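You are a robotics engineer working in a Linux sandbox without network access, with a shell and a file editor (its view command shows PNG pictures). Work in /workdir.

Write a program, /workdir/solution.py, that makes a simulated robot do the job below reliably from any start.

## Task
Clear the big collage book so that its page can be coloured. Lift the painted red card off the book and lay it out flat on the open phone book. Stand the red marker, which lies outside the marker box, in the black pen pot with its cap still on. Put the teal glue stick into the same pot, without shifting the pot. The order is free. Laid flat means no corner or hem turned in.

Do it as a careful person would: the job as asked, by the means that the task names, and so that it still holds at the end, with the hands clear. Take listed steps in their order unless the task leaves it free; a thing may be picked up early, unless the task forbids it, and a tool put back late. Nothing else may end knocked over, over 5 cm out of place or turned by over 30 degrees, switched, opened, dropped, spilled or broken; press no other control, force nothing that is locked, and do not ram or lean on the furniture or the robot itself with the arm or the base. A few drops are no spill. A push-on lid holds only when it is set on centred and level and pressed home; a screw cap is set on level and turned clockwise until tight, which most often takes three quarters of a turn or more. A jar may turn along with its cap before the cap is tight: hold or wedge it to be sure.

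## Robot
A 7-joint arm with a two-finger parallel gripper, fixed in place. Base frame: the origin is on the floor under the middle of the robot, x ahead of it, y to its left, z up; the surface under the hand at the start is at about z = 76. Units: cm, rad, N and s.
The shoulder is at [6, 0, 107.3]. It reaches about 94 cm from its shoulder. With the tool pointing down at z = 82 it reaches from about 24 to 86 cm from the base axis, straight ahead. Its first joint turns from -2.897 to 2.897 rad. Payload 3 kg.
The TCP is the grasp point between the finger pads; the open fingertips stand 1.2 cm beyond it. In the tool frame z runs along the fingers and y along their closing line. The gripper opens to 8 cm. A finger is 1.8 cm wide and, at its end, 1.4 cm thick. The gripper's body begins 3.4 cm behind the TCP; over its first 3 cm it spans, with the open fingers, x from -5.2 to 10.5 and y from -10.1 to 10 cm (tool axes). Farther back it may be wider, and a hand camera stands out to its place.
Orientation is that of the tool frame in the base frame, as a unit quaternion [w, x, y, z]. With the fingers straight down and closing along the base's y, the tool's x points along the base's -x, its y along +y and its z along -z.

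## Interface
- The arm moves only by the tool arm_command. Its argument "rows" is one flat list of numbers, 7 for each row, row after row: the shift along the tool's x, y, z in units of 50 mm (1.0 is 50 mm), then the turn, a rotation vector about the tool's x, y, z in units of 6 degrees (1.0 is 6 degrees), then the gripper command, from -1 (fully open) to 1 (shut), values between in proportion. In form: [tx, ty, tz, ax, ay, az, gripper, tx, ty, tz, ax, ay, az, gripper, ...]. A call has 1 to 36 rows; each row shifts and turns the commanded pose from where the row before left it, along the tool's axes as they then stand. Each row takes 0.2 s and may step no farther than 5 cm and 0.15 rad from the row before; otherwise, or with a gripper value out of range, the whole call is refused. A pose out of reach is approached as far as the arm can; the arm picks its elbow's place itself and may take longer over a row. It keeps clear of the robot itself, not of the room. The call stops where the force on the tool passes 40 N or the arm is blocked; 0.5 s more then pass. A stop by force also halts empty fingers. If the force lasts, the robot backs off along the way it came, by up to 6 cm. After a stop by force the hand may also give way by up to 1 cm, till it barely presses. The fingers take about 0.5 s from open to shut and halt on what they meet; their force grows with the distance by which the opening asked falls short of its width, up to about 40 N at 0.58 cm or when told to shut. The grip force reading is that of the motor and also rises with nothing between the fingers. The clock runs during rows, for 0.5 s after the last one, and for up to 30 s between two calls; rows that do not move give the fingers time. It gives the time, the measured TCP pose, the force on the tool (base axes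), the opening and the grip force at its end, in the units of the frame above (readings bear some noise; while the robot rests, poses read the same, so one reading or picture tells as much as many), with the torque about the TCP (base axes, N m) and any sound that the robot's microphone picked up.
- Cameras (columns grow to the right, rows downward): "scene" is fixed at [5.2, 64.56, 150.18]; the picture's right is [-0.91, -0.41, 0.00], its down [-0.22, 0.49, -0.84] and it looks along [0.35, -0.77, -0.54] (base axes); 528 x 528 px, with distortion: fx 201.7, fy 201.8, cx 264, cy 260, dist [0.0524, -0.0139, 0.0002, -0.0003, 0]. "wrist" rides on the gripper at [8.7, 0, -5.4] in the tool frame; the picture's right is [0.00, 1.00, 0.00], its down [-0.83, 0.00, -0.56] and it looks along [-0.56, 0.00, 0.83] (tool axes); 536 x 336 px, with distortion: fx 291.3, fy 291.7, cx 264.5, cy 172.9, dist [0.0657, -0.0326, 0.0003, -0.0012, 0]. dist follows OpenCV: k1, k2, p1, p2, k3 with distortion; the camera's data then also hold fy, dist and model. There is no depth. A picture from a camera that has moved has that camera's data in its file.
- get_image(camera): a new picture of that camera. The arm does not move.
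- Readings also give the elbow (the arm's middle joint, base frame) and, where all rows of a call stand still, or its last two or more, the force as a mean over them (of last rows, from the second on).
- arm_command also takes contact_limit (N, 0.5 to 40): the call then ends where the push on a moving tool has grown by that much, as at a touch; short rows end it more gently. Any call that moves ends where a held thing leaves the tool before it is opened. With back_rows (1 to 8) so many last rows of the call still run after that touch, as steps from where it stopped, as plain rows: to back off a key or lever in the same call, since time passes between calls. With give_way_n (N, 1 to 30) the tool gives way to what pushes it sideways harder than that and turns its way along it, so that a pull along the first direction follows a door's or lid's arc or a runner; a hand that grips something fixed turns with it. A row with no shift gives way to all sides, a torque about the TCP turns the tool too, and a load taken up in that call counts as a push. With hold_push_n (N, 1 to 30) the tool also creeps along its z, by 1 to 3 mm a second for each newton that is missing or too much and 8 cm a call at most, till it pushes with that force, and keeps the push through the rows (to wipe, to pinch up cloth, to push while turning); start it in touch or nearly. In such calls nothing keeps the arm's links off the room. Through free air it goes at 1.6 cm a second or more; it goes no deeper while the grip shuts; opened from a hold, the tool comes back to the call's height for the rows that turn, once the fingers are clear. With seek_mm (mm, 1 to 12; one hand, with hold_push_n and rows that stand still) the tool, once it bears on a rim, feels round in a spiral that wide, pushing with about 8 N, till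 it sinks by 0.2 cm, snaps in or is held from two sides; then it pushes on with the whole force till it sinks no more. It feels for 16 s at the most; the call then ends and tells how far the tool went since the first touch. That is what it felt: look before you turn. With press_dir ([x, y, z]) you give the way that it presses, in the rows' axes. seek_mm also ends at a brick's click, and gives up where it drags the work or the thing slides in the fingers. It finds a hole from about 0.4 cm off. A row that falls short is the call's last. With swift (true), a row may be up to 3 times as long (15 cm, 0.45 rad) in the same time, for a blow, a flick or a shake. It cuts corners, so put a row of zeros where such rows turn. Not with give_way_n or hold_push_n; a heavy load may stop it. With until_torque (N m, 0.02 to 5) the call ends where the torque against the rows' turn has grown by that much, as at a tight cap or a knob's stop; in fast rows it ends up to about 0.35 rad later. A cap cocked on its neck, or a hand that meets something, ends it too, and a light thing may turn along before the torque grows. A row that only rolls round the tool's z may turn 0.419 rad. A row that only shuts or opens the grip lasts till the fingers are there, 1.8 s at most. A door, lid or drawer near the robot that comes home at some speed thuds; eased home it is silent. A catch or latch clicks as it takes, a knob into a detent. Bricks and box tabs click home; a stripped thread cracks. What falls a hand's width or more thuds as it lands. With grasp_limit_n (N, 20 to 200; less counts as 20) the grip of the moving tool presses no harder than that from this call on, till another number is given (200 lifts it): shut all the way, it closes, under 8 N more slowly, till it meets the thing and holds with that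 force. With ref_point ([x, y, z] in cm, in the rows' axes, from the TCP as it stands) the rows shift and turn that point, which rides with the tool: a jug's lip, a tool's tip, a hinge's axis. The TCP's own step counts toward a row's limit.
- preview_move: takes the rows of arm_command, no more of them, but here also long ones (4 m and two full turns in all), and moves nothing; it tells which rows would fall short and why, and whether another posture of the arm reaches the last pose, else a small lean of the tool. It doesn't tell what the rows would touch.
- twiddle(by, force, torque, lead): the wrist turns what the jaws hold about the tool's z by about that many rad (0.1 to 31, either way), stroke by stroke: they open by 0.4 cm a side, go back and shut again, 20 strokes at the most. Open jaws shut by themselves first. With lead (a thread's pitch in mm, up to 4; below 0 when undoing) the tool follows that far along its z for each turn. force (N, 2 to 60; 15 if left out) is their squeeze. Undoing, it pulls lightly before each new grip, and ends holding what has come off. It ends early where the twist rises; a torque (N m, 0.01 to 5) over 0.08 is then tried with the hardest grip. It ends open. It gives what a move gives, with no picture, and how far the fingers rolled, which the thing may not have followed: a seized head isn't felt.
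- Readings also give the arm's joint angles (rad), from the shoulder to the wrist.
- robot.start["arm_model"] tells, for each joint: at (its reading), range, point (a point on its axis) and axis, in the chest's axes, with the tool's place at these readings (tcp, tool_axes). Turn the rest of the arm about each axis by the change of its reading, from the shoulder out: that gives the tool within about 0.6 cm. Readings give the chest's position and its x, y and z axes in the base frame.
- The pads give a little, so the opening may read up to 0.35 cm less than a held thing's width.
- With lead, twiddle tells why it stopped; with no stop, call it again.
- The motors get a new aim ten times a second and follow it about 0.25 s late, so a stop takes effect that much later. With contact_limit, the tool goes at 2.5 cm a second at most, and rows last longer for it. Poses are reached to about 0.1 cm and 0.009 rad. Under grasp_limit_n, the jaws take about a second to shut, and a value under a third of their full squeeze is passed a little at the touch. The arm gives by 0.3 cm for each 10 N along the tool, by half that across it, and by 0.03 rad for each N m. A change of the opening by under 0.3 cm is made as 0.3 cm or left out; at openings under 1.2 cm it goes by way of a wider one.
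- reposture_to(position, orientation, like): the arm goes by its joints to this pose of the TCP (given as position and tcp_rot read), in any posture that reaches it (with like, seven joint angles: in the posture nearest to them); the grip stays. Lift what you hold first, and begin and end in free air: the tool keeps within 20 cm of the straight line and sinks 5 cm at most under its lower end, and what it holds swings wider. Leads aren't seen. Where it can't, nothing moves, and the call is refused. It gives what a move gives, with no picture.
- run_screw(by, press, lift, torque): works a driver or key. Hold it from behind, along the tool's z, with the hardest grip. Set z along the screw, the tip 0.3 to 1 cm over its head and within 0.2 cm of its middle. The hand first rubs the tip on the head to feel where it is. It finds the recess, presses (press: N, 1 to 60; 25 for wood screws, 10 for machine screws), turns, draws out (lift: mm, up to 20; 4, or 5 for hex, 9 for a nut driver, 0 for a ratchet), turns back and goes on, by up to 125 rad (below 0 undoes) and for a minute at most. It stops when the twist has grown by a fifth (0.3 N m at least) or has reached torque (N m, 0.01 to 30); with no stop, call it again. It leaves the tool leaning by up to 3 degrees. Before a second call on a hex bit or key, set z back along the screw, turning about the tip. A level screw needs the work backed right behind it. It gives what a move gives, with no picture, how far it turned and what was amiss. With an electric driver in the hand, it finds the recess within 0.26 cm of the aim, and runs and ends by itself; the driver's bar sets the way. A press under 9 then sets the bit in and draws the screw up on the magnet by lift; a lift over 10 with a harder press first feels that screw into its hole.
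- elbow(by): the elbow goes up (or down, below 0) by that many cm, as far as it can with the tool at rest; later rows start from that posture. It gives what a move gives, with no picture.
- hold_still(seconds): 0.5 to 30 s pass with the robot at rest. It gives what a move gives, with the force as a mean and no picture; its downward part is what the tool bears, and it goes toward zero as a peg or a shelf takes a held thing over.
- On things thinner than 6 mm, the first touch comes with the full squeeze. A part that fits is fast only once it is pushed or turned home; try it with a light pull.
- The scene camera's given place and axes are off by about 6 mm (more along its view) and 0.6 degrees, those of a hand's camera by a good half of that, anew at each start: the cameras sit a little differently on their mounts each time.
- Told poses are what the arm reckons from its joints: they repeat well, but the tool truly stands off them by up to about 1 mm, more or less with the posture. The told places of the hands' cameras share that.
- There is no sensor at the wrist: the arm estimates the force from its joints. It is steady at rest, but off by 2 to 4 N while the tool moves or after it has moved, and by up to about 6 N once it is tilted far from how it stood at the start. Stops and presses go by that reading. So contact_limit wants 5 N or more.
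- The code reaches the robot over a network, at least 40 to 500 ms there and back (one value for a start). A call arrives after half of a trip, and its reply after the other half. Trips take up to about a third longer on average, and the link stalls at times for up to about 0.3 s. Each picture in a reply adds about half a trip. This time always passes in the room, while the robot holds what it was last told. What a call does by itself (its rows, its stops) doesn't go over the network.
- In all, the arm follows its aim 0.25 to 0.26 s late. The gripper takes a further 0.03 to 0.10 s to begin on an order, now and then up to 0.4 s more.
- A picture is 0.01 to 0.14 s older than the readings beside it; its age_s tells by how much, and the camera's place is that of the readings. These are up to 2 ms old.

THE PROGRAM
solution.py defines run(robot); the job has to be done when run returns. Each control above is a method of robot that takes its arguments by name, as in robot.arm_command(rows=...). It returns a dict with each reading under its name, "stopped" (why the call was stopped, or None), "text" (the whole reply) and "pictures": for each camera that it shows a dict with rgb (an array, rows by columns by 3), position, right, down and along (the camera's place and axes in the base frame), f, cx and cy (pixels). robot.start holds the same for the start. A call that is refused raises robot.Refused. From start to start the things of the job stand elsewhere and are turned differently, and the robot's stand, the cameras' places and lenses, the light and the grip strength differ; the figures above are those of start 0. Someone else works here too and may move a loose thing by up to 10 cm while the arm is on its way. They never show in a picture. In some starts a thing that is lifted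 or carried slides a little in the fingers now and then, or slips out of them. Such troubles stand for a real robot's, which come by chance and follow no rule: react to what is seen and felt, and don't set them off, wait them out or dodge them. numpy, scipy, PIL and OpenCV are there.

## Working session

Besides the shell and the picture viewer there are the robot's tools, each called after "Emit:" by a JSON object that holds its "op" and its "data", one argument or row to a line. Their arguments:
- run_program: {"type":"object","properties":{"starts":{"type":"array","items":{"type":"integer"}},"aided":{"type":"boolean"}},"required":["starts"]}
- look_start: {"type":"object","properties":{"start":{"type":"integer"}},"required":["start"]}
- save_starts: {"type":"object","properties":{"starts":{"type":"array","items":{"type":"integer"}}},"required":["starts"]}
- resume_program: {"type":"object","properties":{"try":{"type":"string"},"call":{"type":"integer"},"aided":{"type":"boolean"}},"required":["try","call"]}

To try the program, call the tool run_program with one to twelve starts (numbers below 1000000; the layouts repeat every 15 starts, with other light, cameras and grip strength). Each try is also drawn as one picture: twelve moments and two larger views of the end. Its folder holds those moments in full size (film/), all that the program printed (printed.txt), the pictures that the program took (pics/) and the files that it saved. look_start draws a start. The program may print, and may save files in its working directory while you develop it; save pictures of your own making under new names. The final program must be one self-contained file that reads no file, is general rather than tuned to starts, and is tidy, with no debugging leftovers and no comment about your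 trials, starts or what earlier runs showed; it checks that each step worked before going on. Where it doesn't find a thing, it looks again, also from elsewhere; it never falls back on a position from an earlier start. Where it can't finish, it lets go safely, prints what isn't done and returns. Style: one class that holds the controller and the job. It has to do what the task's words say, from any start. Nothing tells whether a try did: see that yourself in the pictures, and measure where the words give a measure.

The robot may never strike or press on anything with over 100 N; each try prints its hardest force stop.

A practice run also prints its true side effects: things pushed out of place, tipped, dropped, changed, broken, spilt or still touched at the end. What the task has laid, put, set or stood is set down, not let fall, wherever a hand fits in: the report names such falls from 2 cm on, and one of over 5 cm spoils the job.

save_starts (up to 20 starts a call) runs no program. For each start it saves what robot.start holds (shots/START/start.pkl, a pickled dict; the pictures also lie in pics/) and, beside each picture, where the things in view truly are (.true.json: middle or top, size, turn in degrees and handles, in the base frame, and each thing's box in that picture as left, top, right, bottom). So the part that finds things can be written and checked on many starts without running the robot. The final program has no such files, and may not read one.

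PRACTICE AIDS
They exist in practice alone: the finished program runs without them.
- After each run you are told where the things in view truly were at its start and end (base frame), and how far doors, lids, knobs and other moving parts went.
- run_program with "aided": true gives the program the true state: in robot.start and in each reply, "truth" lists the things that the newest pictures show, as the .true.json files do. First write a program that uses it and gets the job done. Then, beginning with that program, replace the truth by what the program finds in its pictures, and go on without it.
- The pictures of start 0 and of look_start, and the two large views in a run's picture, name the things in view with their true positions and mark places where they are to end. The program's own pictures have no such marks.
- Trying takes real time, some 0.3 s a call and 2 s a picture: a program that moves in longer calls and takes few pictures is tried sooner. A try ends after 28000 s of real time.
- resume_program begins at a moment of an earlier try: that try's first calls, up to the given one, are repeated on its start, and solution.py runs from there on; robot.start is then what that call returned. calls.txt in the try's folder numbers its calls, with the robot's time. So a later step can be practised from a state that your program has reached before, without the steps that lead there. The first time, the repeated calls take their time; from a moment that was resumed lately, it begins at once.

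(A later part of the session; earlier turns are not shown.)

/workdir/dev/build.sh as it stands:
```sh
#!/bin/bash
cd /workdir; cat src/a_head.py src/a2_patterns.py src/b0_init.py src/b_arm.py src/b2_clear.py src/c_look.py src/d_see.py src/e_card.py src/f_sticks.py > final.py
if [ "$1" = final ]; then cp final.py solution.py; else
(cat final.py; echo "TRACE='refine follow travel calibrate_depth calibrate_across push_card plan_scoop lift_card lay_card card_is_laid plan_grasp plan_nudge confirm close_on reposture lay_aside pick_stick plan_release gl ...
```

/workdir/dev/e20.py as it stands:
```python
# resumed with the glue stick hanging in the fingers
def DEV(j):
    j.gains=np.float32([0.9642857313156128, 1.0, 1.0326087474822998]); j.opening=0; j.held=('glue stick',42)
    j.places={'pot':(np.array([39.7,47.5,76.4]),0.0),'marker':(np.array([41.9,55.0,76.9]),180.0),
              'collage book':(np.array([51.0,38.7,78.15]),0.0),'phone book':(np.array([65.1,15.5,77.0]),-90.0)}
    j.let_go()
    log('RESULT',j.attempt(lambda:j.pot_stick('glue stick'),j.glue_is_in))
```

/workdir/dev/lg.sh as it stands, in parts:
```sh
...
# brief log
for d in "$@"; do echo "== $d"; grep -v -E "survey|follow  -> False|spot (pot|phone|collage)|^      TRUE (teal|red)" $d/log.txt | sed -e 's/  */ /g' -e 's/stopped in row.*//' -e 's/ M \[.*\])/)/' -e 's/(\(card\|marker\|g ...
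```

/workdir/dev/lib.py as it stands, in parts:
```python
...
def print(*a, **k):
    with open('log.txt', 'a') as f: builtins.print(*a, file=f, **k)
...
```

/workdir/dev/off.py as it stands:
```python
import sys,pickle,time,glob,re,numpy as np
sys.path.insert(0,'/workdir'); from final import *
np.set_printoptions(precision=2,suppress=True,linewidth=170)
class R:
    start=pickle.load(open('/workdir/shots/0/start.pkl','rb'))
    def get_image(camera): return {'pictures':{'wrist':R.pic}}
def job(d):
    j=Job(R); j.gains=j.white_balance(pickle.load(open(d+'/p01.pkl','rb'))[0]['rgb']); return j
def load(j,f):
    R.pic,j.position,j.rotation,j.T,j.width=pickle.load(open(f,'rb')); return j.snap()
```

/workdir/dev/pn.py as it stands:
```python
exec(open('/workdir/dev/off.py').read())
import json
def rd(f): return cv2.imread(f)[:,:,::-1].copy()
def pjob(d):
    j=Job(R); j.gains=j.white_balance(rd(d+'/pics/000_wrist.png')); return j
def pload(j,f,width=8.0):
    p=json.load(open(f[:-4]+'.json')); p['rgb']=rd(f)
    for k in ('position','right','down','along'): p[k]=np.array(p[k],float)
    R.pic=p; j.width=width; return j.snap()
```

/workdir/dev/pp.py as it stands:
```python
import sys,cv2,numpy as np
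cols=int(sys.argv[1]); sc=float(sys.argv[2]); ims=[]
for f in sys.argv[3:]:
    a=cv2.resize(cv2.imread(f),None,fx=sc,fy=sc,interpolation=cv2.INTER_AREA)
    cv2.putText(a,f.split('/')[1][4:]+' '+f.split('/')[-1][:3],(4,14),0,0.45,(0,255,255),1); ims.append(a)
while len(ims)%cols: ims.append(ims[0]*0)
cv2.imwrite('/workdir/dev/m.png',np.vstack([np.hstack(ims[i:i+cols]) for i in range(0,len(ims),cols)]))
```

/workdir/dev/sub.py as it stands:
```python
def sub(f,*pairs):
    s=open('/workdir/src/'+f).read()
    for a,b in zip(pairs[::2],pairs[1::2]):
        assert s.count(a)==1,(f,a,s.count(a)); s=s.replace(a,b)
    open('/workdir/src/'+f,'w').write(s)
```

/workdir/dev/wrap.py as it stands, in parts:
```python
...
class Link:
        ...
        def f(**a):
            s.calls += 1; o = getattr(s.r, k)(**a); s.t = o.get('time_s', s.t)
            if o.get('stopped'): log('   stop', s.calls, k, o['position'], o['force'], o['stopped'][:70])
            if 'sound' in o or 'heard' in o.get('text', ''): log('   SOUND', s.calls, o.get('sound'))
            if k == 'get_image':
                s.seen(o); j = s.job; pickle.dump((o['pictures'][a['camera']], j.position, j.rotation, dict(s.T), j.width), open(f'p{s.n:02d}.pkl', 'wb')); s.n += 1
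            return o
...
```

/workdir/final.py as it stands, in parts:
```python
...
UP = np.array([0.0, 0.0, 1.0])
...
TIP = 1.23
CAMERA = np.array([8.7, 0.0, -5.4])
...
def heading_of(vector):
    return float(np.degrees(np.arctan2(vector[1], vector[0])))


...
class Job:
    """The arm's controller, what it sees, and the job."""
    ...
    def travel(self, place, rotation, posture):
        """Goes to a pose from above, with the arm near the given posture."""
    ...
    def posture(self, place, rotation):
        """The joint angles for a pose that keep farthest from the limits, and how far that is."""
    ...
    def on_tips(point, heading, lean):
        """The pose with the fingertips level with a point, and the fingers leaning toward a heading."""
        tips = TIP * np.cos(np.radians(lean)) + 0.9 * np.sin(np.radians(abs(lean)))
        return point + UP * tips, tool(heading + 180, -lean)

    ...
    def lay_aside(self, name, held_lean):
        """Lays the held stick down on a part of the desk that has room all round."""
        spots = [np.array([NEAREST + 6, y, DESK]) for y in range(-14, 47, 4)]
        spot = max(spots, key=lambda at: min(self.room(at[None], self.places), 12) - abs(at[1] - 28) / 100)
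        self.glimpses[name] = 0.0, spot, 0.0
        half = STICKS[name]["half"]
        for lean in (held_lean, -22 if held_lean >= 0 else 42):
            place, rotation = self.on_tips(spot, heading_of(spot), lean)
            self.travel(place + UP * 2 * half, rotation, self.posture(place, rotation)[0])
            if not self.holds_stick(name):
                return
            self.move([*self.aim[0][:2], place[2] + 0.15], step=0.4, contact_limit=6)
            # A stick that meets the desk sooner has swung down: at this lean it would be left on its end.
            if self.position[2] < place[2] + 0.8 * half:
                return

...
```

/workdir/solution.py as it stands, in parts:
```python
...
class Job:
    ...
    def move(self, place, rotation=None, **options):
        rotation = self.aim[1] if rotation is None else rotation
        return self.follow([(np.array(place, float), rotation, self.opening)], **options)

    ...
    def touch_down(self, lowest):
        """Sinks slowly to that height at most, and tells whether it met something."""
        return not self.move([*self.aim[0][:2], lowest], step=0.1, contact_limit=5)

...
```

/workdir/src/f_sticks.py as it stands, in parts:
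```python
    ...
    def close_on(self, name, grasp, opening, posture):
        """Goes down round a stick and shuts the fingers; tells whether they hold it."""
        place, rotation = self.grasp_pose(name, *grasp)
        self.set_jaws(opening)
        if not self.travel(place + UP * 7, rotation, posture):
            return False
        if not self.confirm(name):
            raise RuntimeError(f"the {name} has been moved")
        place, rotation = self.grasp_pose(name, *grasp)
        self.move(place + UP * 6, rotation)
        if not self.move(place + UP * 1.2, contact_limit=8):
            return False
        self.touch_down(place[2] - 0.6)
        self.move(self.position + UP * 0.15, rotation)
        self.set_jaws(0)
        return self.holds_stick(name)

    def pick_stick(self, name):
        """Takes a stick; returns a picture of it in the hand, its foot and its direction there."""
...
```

View /workdir/dev/m.png

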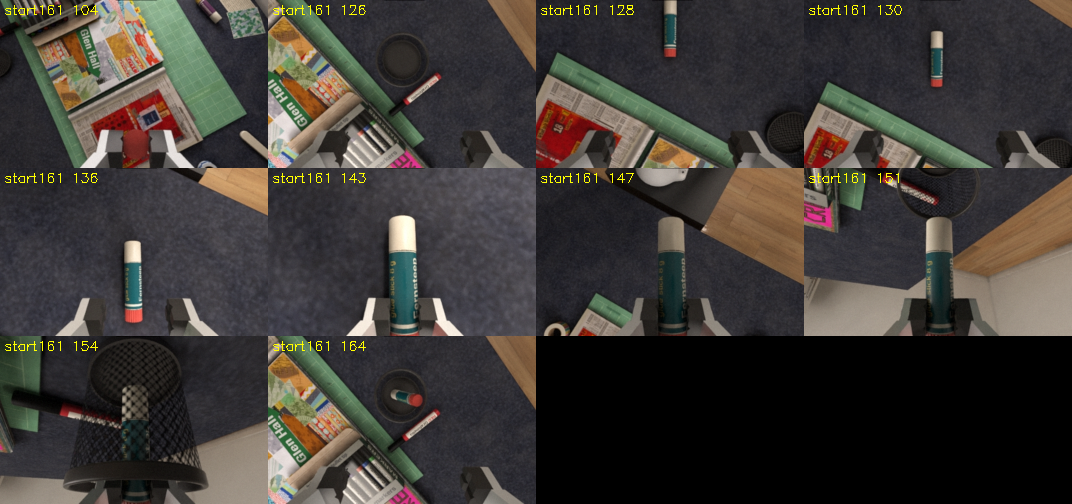

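```bash
cd /workdir && python - <<'E'
exec(open('/workdir/dev/sub.py').read())
sub('f_sticks.py','''            place, rotation = self.on_tips(spot, heading_of(spot), lean)
            self.travel(place + UP * 2 * half, rotation, self.posture(place, rotation)[0])
''','''            poses = [self.on_tips(spot, heading_of(spot) + way, lean) for way in (0, 180)]
            place, rotation = max(poses, key=lambda pose: self.posture(*pose)[1])
            self.travel(place + UP * (2 * half + 2), rotation, self.posture(place, rotation)[0])
''')
E
dev/build.sh e20.py; awk 'length>110' final.py | wc -l; python - <<'E'
exec(open('/workdir/dev/pn.py').read())
j=Job(R)
for y in (-14,2,22,34,46):
    s=np.array([39.,y,76])
    print(y,[(l,[round(float(j.posture(*j.on_tips(s,heading_of(s)+w,l))[1]),2) for w in (0,180)]) for l in (42,35,10,-22)])
E
```

```text
0
-14 [(42, [-0.17, 0.73]), (35, [0.09, 0.64]), (10, [0.18, 0.33]), (-22, [0.47, 0.26])]
2 [(42, [-0.17, 0.64]), (35, [-0.13, 0.55]), (10, [0.16, 0.24]), (-22, [0.38, 0.26])]
22 [(42, [-0.07, 0.87]), (35, [0.14, 0.77]), (10, [0.21, 0.41]), (-22, [0.57, 0.27])]
34 [(42, [0.09, 1.03]), (35, [0.25, 1.06]), (10, [0.26, 0.53]), (-22, [0.59, 0.29])]
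46 [(42, [0.23, 0.69]), (35, [0.29, 0.85]), (10, [0.31, 0.7]), (-22, [0.59, 0.28])]
```

Emit:
{"op": "resume_program", "data": {
  "try": "045_start161",
  "call": 81,
  "aided": true
}}

```text
start 161: the program ran to its end; ended at 354 s after 85 calls; force stops 0; side effects: none; picture: runs/047_start161/film.png
truly, at the start (base frame, cm): painted red card middle [65.0, 38.2, 78.2], its own corners [[57.8, 48.1, 78.1], [58.0, 28.1, 78.1], [72.2, 28.3, 78.1], [72.0, 48.3, 78.1]], 100% lying open; open phone book top [65.1, 14.6, 77.0], turned -90.0 degrees; red marker middle [41.9, 55.0, 76.9], turned -87.0 degrees; teal glue stick middle [83.6, 23.8, 77.3], turned 153.0 degrees; pen pot middle [39.7, 47.5, 80.9], turned -80.0 degrees; cap of the green marker middle [52.6, 50.9, 79.0], turned -179.0 degrees; cap of the blue marker middle [54.4, 51.0, 79.0], turned 0.0 degrees; cap of the red marker middle [47.0, 55.0, 77.1], turned -87.0 degrees; cap of the orange marker middle [56.2, 51.0, 79.0], turned 1.0 degrees
truly, at the end (base frame, cm): painted red card middle [65.2, 14.2, 77.1], its own corners [[75.2, 21.3, 77.0], [55.2, 21.3, 77.0], [55.2, 7.1, 77.0], [75.2, 7.1, 77.0]], 100% lying open; red marker middle [41.9, 55.0, 76.9], turned -87.0 degrees; pot top [39.7, 47.5, 76.4], turned -79.0 degrees; teal glue stick middle [39.9, 47.5, 80.9], turned -71.0 degrees; pen pot middle [39.7, 47.5, 80.9], turned -79.0 degrees; knob of the teal glue stick middle [39.9, 47.5, 84.6], turned to 179.9 degrees (shut 0.0, open 720.0); cap of the teal glue stick middle [39.9, 47.5, 77.6], turned -71.0 degrees; cap of the red marker middle [47.0, 55.0, 77.1], turned -87.0 degrees; green marker middle [52.5, 56.1, 78.9], turned -179.0 degrees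; blue marker middle [54.4, 56.1, 79.0], turned 0.0 degrees; cap of the green marker middle [52.5, 50.9, 79.0], turned -179.0 degrees; orange marker middle [56.0, 56.1, 78.9], turned 1.0 degrees; cap of the blue marker middle [54.4, 51.0, 79.0], turned 0.0 degrees; cap of the orange marker middle [56.1, 51.0, 79.0], turned 1.0 degrees; purple marker middle [58.1, 56.1, 78.9], turned -179.0 degrees; cap of the purple marker middle [58.2, 51.0, 79.0], turned -179.0 degrees
truly, parts that move: knob of the teal glue stick turns from 0 (shut) to 720 (open) degrees: 180 at the start, 179.9 to 180 on the way, 179.9 at the end; quilt page of the glue book turns from 0 (shut) to 180 (open) degrees: -0 at the start, -0 to -0 on the way, -0 at the end; second page of the glue book turns from 0 (shut) to 180 (open) degrees: -0 at the start, -0 to -0 on the way, -0 at the end; third page of the glue book turns from 0 (shut) to 180 (open) degrees: -0 at the start, -0 to -0 on the way, -0 at the end; tuck flap of the marker box turns from 0 (shut) to 90 (open) degrees: 94 at the start, 94 to 94 on the way, 94 at the end; lid of the marker box turns from 0 (shut) to 180 (open) degrees: 74.1 at the start, 74.1 to 74.1 on the way, 74.1 at the end
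```

```bash
cd /workdir && sed -e 's/  */ /g' -e 's/stopped in row.*//' runs/047_start161/log.txt | grep -v "spot pot\|refine" | cut -c1-150 | head -50; python dev/pp.py 6 0.42 $(ls runs/047_start161/pics/*wrist.png | tail -18)
```

```text
 stop 3 arm_command [39.01, 22.01, 85.72] [-1.0, -1.4, -0.4] 
194s c3 p-1 follow -> False ([39.01 22.01 85.72] 1.72)
 stop 7 arm_command [39.21, 22.16, 77.78] [0.5, -2.2, 0.8] 
210s c7 p-1 follow -> False ([39.21 22.16 77.78] 1.68)
210s c7 p-1 lay_aside (glue stick 42) -> None 
 TRUE teal glue stick [34.8, 19.6, 77.0] 120.0 90 in tool 
227s c15 p1 spot glue stick (0.86 [34.63 19.62 77.15] 209.00)
229s c17 p2 spot glue stick (0.87 [34.75 19.66 77.15] 209.00)
229s c17 p2 plan_grasp (glue stick) -> ((-2.30 1 42 0) 4.20 [ 0.62 0.49 -0.04 2.26 0.07 1.12 0.01]) 
238s c22 p3 confirm (glue stick) -> True 
 stop 25 arm_command [36.82, 20.89, 77.53] [1.0, -0.3, 3.0] 
246s c25 p3 follow -> False ([36.82 20.89 77.53] 4.20)
249s c27 p3 close_on (glue stick (-2.30 1 42 0) 4.20 [ 0.62 0.49 -0.04 2.26 0.07 1.12 0.01]) -> True 
 TRUE teal glue stick [34.6, 19.8, 77.0] 122.0 91 in tool [1.39 0.12 2.1 ]
 stop 30 arm_command [36.78, 20.89, 82.69] [1.1, -2.0, -0.1] 
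253s c30 p4 follow -> False ([36.78 20.89 82.69] 0.00)
253s c30 pick_stick (glue stick) RAISED RuntimeError('the glue stick slipped out of the fingers')
 TRUE teal glue stick [34.3, 19.9, 77.0] 115.0 90 in tool 
268s c39 p7 glue_is_in () -> False 
274s c43 p9 spot glue stick (0.87 [34.24 19.9 77.15] 204.00)
274s c43 p9 plan_grasp (glue stick) -> ((-2.30 1 42 0) 4.20 [0.54 0.49 0.02 2.28 0.09 1.11 0.07]) 
282s c48 p10 confirm (glue stick) -> True 
 stop 51 arm_command [36.19, 20.88, 78.4] [-3.4, -1.2, 0.9] 
288s c51 p10 follow -> False ([36.19 20.88 78.4 ] 4.20)
291s c53 p10 close_on (glue stick (-2.30 1 42 0) 4.20 [0.54 0.49 0.02 2.28 0.09 1.11 0.07]) -> True 
297s c57 p11 pick_stick (glue stick) -> (pic [ 3.99 -0. 5.27] [0.74 0. 0.67]) ([ 36.31 20.93 106.04] 1.76)
 TRUE teal glue stick [34.3, 20.1, 104.4] 132.0 93 in tool [0.53 0.1 2.67]
297s c58 p12 in_hand (glue stick pic pic [ 3.99 -0. 5.27] [0.74 0. 0.67]) -> ([3.67 0. 5.6 ] [0.69 0. 0.72]) 
297s c58 p12 plan_release (glue stick [3.67 0. 5.6 ] [0.69 0. 0.72] None ()) -> (120 [39.53 47.91 85.75] M [ 0.85 0.41 0.06 2.15 0.81 0.56 -1.89]) 
 TRUE teal glue stick [39.2, 48.5, 95.0] -71.0 161 in tool [0.54 0.03 2.64]
305s c61 p13 in_hand (glue stick pic pic [ 3.99 -0. 5.27] [0.74 0. 0.67]) -> ([2.6 0. 6.82] [0.54 0. 0.84]) 
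305s c61 p13 enter_pot (glue stick (pic [ 3.99 -0. 5.27] [0.74 0. 0.67]) None ()) -> False 
305s c62 p14 in_hand (glue stick pic pic [ 3.99 -0. 5.27] [0.74 0. 0.67]) -> ([2.54 0. 6.83] [0.52 0. 0.85]) 
305s c62 p14 plan_release (glue stick [2.54 0. 6.83] [0.52 0. 0.85] None ()) -> (120 [39.63 47.74 85.71] M [ 0.73 0.41 0.2 2.16 0.48 0.5 -1.6 ]) 
 TRUE teal glue stick [39.4, 48.0, 94.9] -72.0 153 in tool [0.58 0.04 2.67]
314s c66 p15 in_hand (glue stick pic pic [ 3.99 -0. 5.27] [0.74 0. 0.67]) -> ([4.03 0. 5.56] [0.75 0. 0.66]) 
314s c66 p15 enter_pot (glue stick (pic [ 3.99 -0. 5.27] [0.74 0. 0.67]) None ()) -> False 
314s c67 p16 in_hand (glue stick pic pic [ 3.99 -0. 5.27] [0.74 0. 0.67]) -> ([4.03 0. 5.56] [0.75 0. 0.66]) 
314s c67 p16 plan_release (glue stick [4.03 0. 5.56] [0.75 0. 0.66] None ()) -> (120 [39.65 47.69 85.95] M [ 0.46 0.44 0.44 2.17 0.74 0.5 -1.89]) 
 TRUE teal glue stick [39.2, 48.5, 95.2] -71.0 166 in tool [0.52 0.01 2.63]
322s c71 p17 in_hand (glue stick pic pic [ 3.99 -0. 5.27] [0.74 0. 0.67]) -> ([3.64 0. 5.83] [0.71 0. 0.71]) 
 TRUE teal glue stick [39.2, 48.5, 83.5] -71.0 166 in tool [0.47 0.07 2.64]
332s c74 p18 behind_mesh (glue stick pic [4.03 0. 5.56] [0.75 0. 0.66]) -> True 
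332s c74 p18 enter_pot (glue stick (pic [ 3.99 -0. 5.27] [0.74 0. 0.67]) None ()) -> True 
 TRUE teal glue stick [39.9, 47.5, 80.9] -71.0 180 in tool 
353s c85 p20 glue_is_in () -> True 
RESULT None
```

View /workdir/dev/m.png

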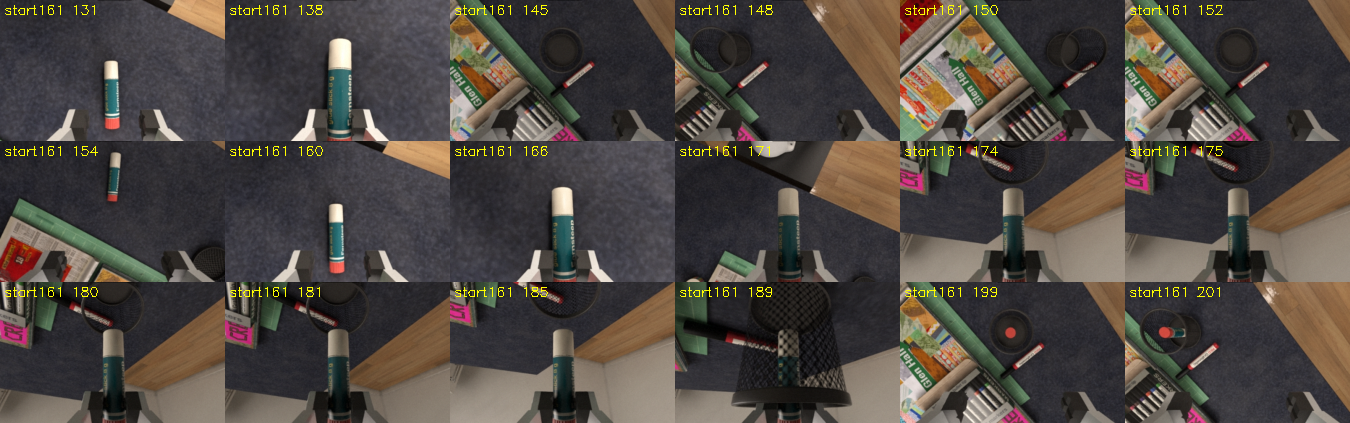

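```bash
cd /workdir && cat > dev/gz.py <<'E'
exec(open('/workdir/dev/pn.py').read())
import os
CAX=np.array([[0,1,0],[-0.83,0,-0.56],[-0.56,0,0.83]]); CAX=CAX/np.linalg.norm(CAX,axis=1,keepdims=True)
def pose(f):
    p=json.load(open(f[:-4]+'.json')); A=np.array([p['right'],p['down'],p['along']]); Rm=A.T@CAX
    return np.array(p['position'])-Rm@CAMERA,Rm
G=[];M=[]
for d in sorted(glob.glob('/workdir/runs/039_*')+glob.glob('/workdir/runs/04[0-5]_*')):
    fs=sorted(glob.glob(d+'/pics/*_wrist.png')); P=[pose(f) for f in fs]
    for i,(p,Rm) in enumerate(P):
        if p[2]<79.5:
            lean=np.arccos(-Rm[2,2]); h=p[2]-(TIP*np.cos(lean)+0.9*np.sin(lean))-76
            (G if p[0]>70 else M).append((round(float(h),2),d[-3:]))
print('glue',sorted(G)); print('marker etc',sorted(M)[::6],sorted(M)[-12:])
E
python dev/gz.py
```

```text
glue [(0.13, '124'), (0.18, '150'), (0.2, '139'), (0.21, '127'), (0.23, '160'), (0.23, '162'), (0.24, '126'), (0.25, '117'), (0.25, '134'), (0.25, '145'), (0.25, '155'), (0.25, '158'), (0.26, '122'), (0.27, '119'), (0.27, '135'), (0.27, '146'), (0.27, '152'), (0.28, '120'), (0.28, '125'), (0.28, '138'), (0.28, '156'), (0.29, '108'), (0.29, '109'), (0.29, '111'), (0.29, '115'), (0.29, '123'), (0.29, '133'), (0.29, '143'), (0.29, '149'), (0.29, '153'), (0.29, '157'), (0.3, '114'), (0.3, '130'), (0.31, '131'), (0.31, '137'), (0.31, '144'), (0.31, '154'), (0.31, '159'), (0.32, '110'), (0.32, '121'), (0.32, '136'), (0.32, '156'), (0.33, '113'), (0.33, '116'), (0.33, '122'), (0.33, '147'), (0.34, '141'), (0.35, '112'), (0.35, '129'), (0.36, '108'), (0.36, '148'), (0.38, '142'), (0.38, '161'), (0.39, '151'), (0.4, '132'), (0.41, '128'), (0.41, '140'), (0.43, '142'), (0.45, '126'), (0.47, '118'), (0.64, '137'), (1.04, '137')]
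marker etc [(-0.1, '124'), (-0.02, '138'), (0.0, '145'), (0.01, '135'), (0.02, '111'), (0.03, '134'), (0.05, '125'), (0.07, '144'), (0.09, '118'), (0.12, '147')] [(0.09, '118'), (0.1, '142'), (0.11, '132'), (0.12, '108'), (0.12, '140'), (0.12, '143'), (0.12, '147'), (0.13, '142'), (0.14, '128'), (0.38, '116'), (0.41, '161'), (0.45, '131')]
```

```bash
cd /workdir && python - <<'E'
exec(open('/workdir/dev/sub.py').read())
sub('f_sticks.py','''        self.touch_down(place[2] - 0.6)
        self.move(self.position + UP * 0.15, rotation)
''','''        self.touch_down(place[2] - 0.6)
        # The force reading is rough in motion, so a touch that comes too soon is felt for once more.
        if self.position[2] > place[2] + 0.5:
            self.touch_down(place[2] - 0.6)
        self.move(self.position + UP * 0.15, rotation)
''')
E
dev/build.sh final && diff solution.py dev/final_044.py; cp solution.py dev/final_048.py; cp -r src dev/src_048; awk 'length>110' solution.py | wc -l; python dev/pp.py 6 0.42 $(ls runs/045_start156/pics/*wrist.png | tail -n +18 | head -18)
```

```text
844,846d843
<         # The force reading is rough in motion, so a touch that comes too soon is felt for once more.
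<         if self.position[2] > place[2] + 0.5:
<             self.touch_down(place[2] - 0.6)
1057,1058c1054,1055
<     def lay_aside(self, name, held_lean):
<         """Lays the held stick down on a part of the desk that has room all round."""
---
>     def lay_aside(self, name, lean):
>         """Sets the held stick down on a part of the desk that has room all round."""
1060a1058
>         place, rotation = self.on_tips(spot, heading_of(spot), lean)
1062,1068c1060,1061
<         half = STICKS[name]["half"]
<         for lean in (held_lean, -22 if held_lean >= 0 else 42):
<             poses = [self.on_tips(spot, heading_of(spot) + way, lean) for way in (0, 180)]
<             place, rotation = max(poses, key=lambda pose: self.posture(*pose)[1])
<             self.travel(place + UP * (2 * half + 2), rotation, self.posture(place, rotation)[0])
<             if not self.holds_stick(name):
<                 return
---
>         self.travel(place + UP * 8, rotation, self.posture(place, rotation)[0])
>         if self.holds_stick(name):
1070,1072d1062
<             # A stick that meets the desk sooner has swung down: at this lean it would be left on its end.
<             if self.position[2] < place[2] + 0.8 * half:
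<                 return
0
```

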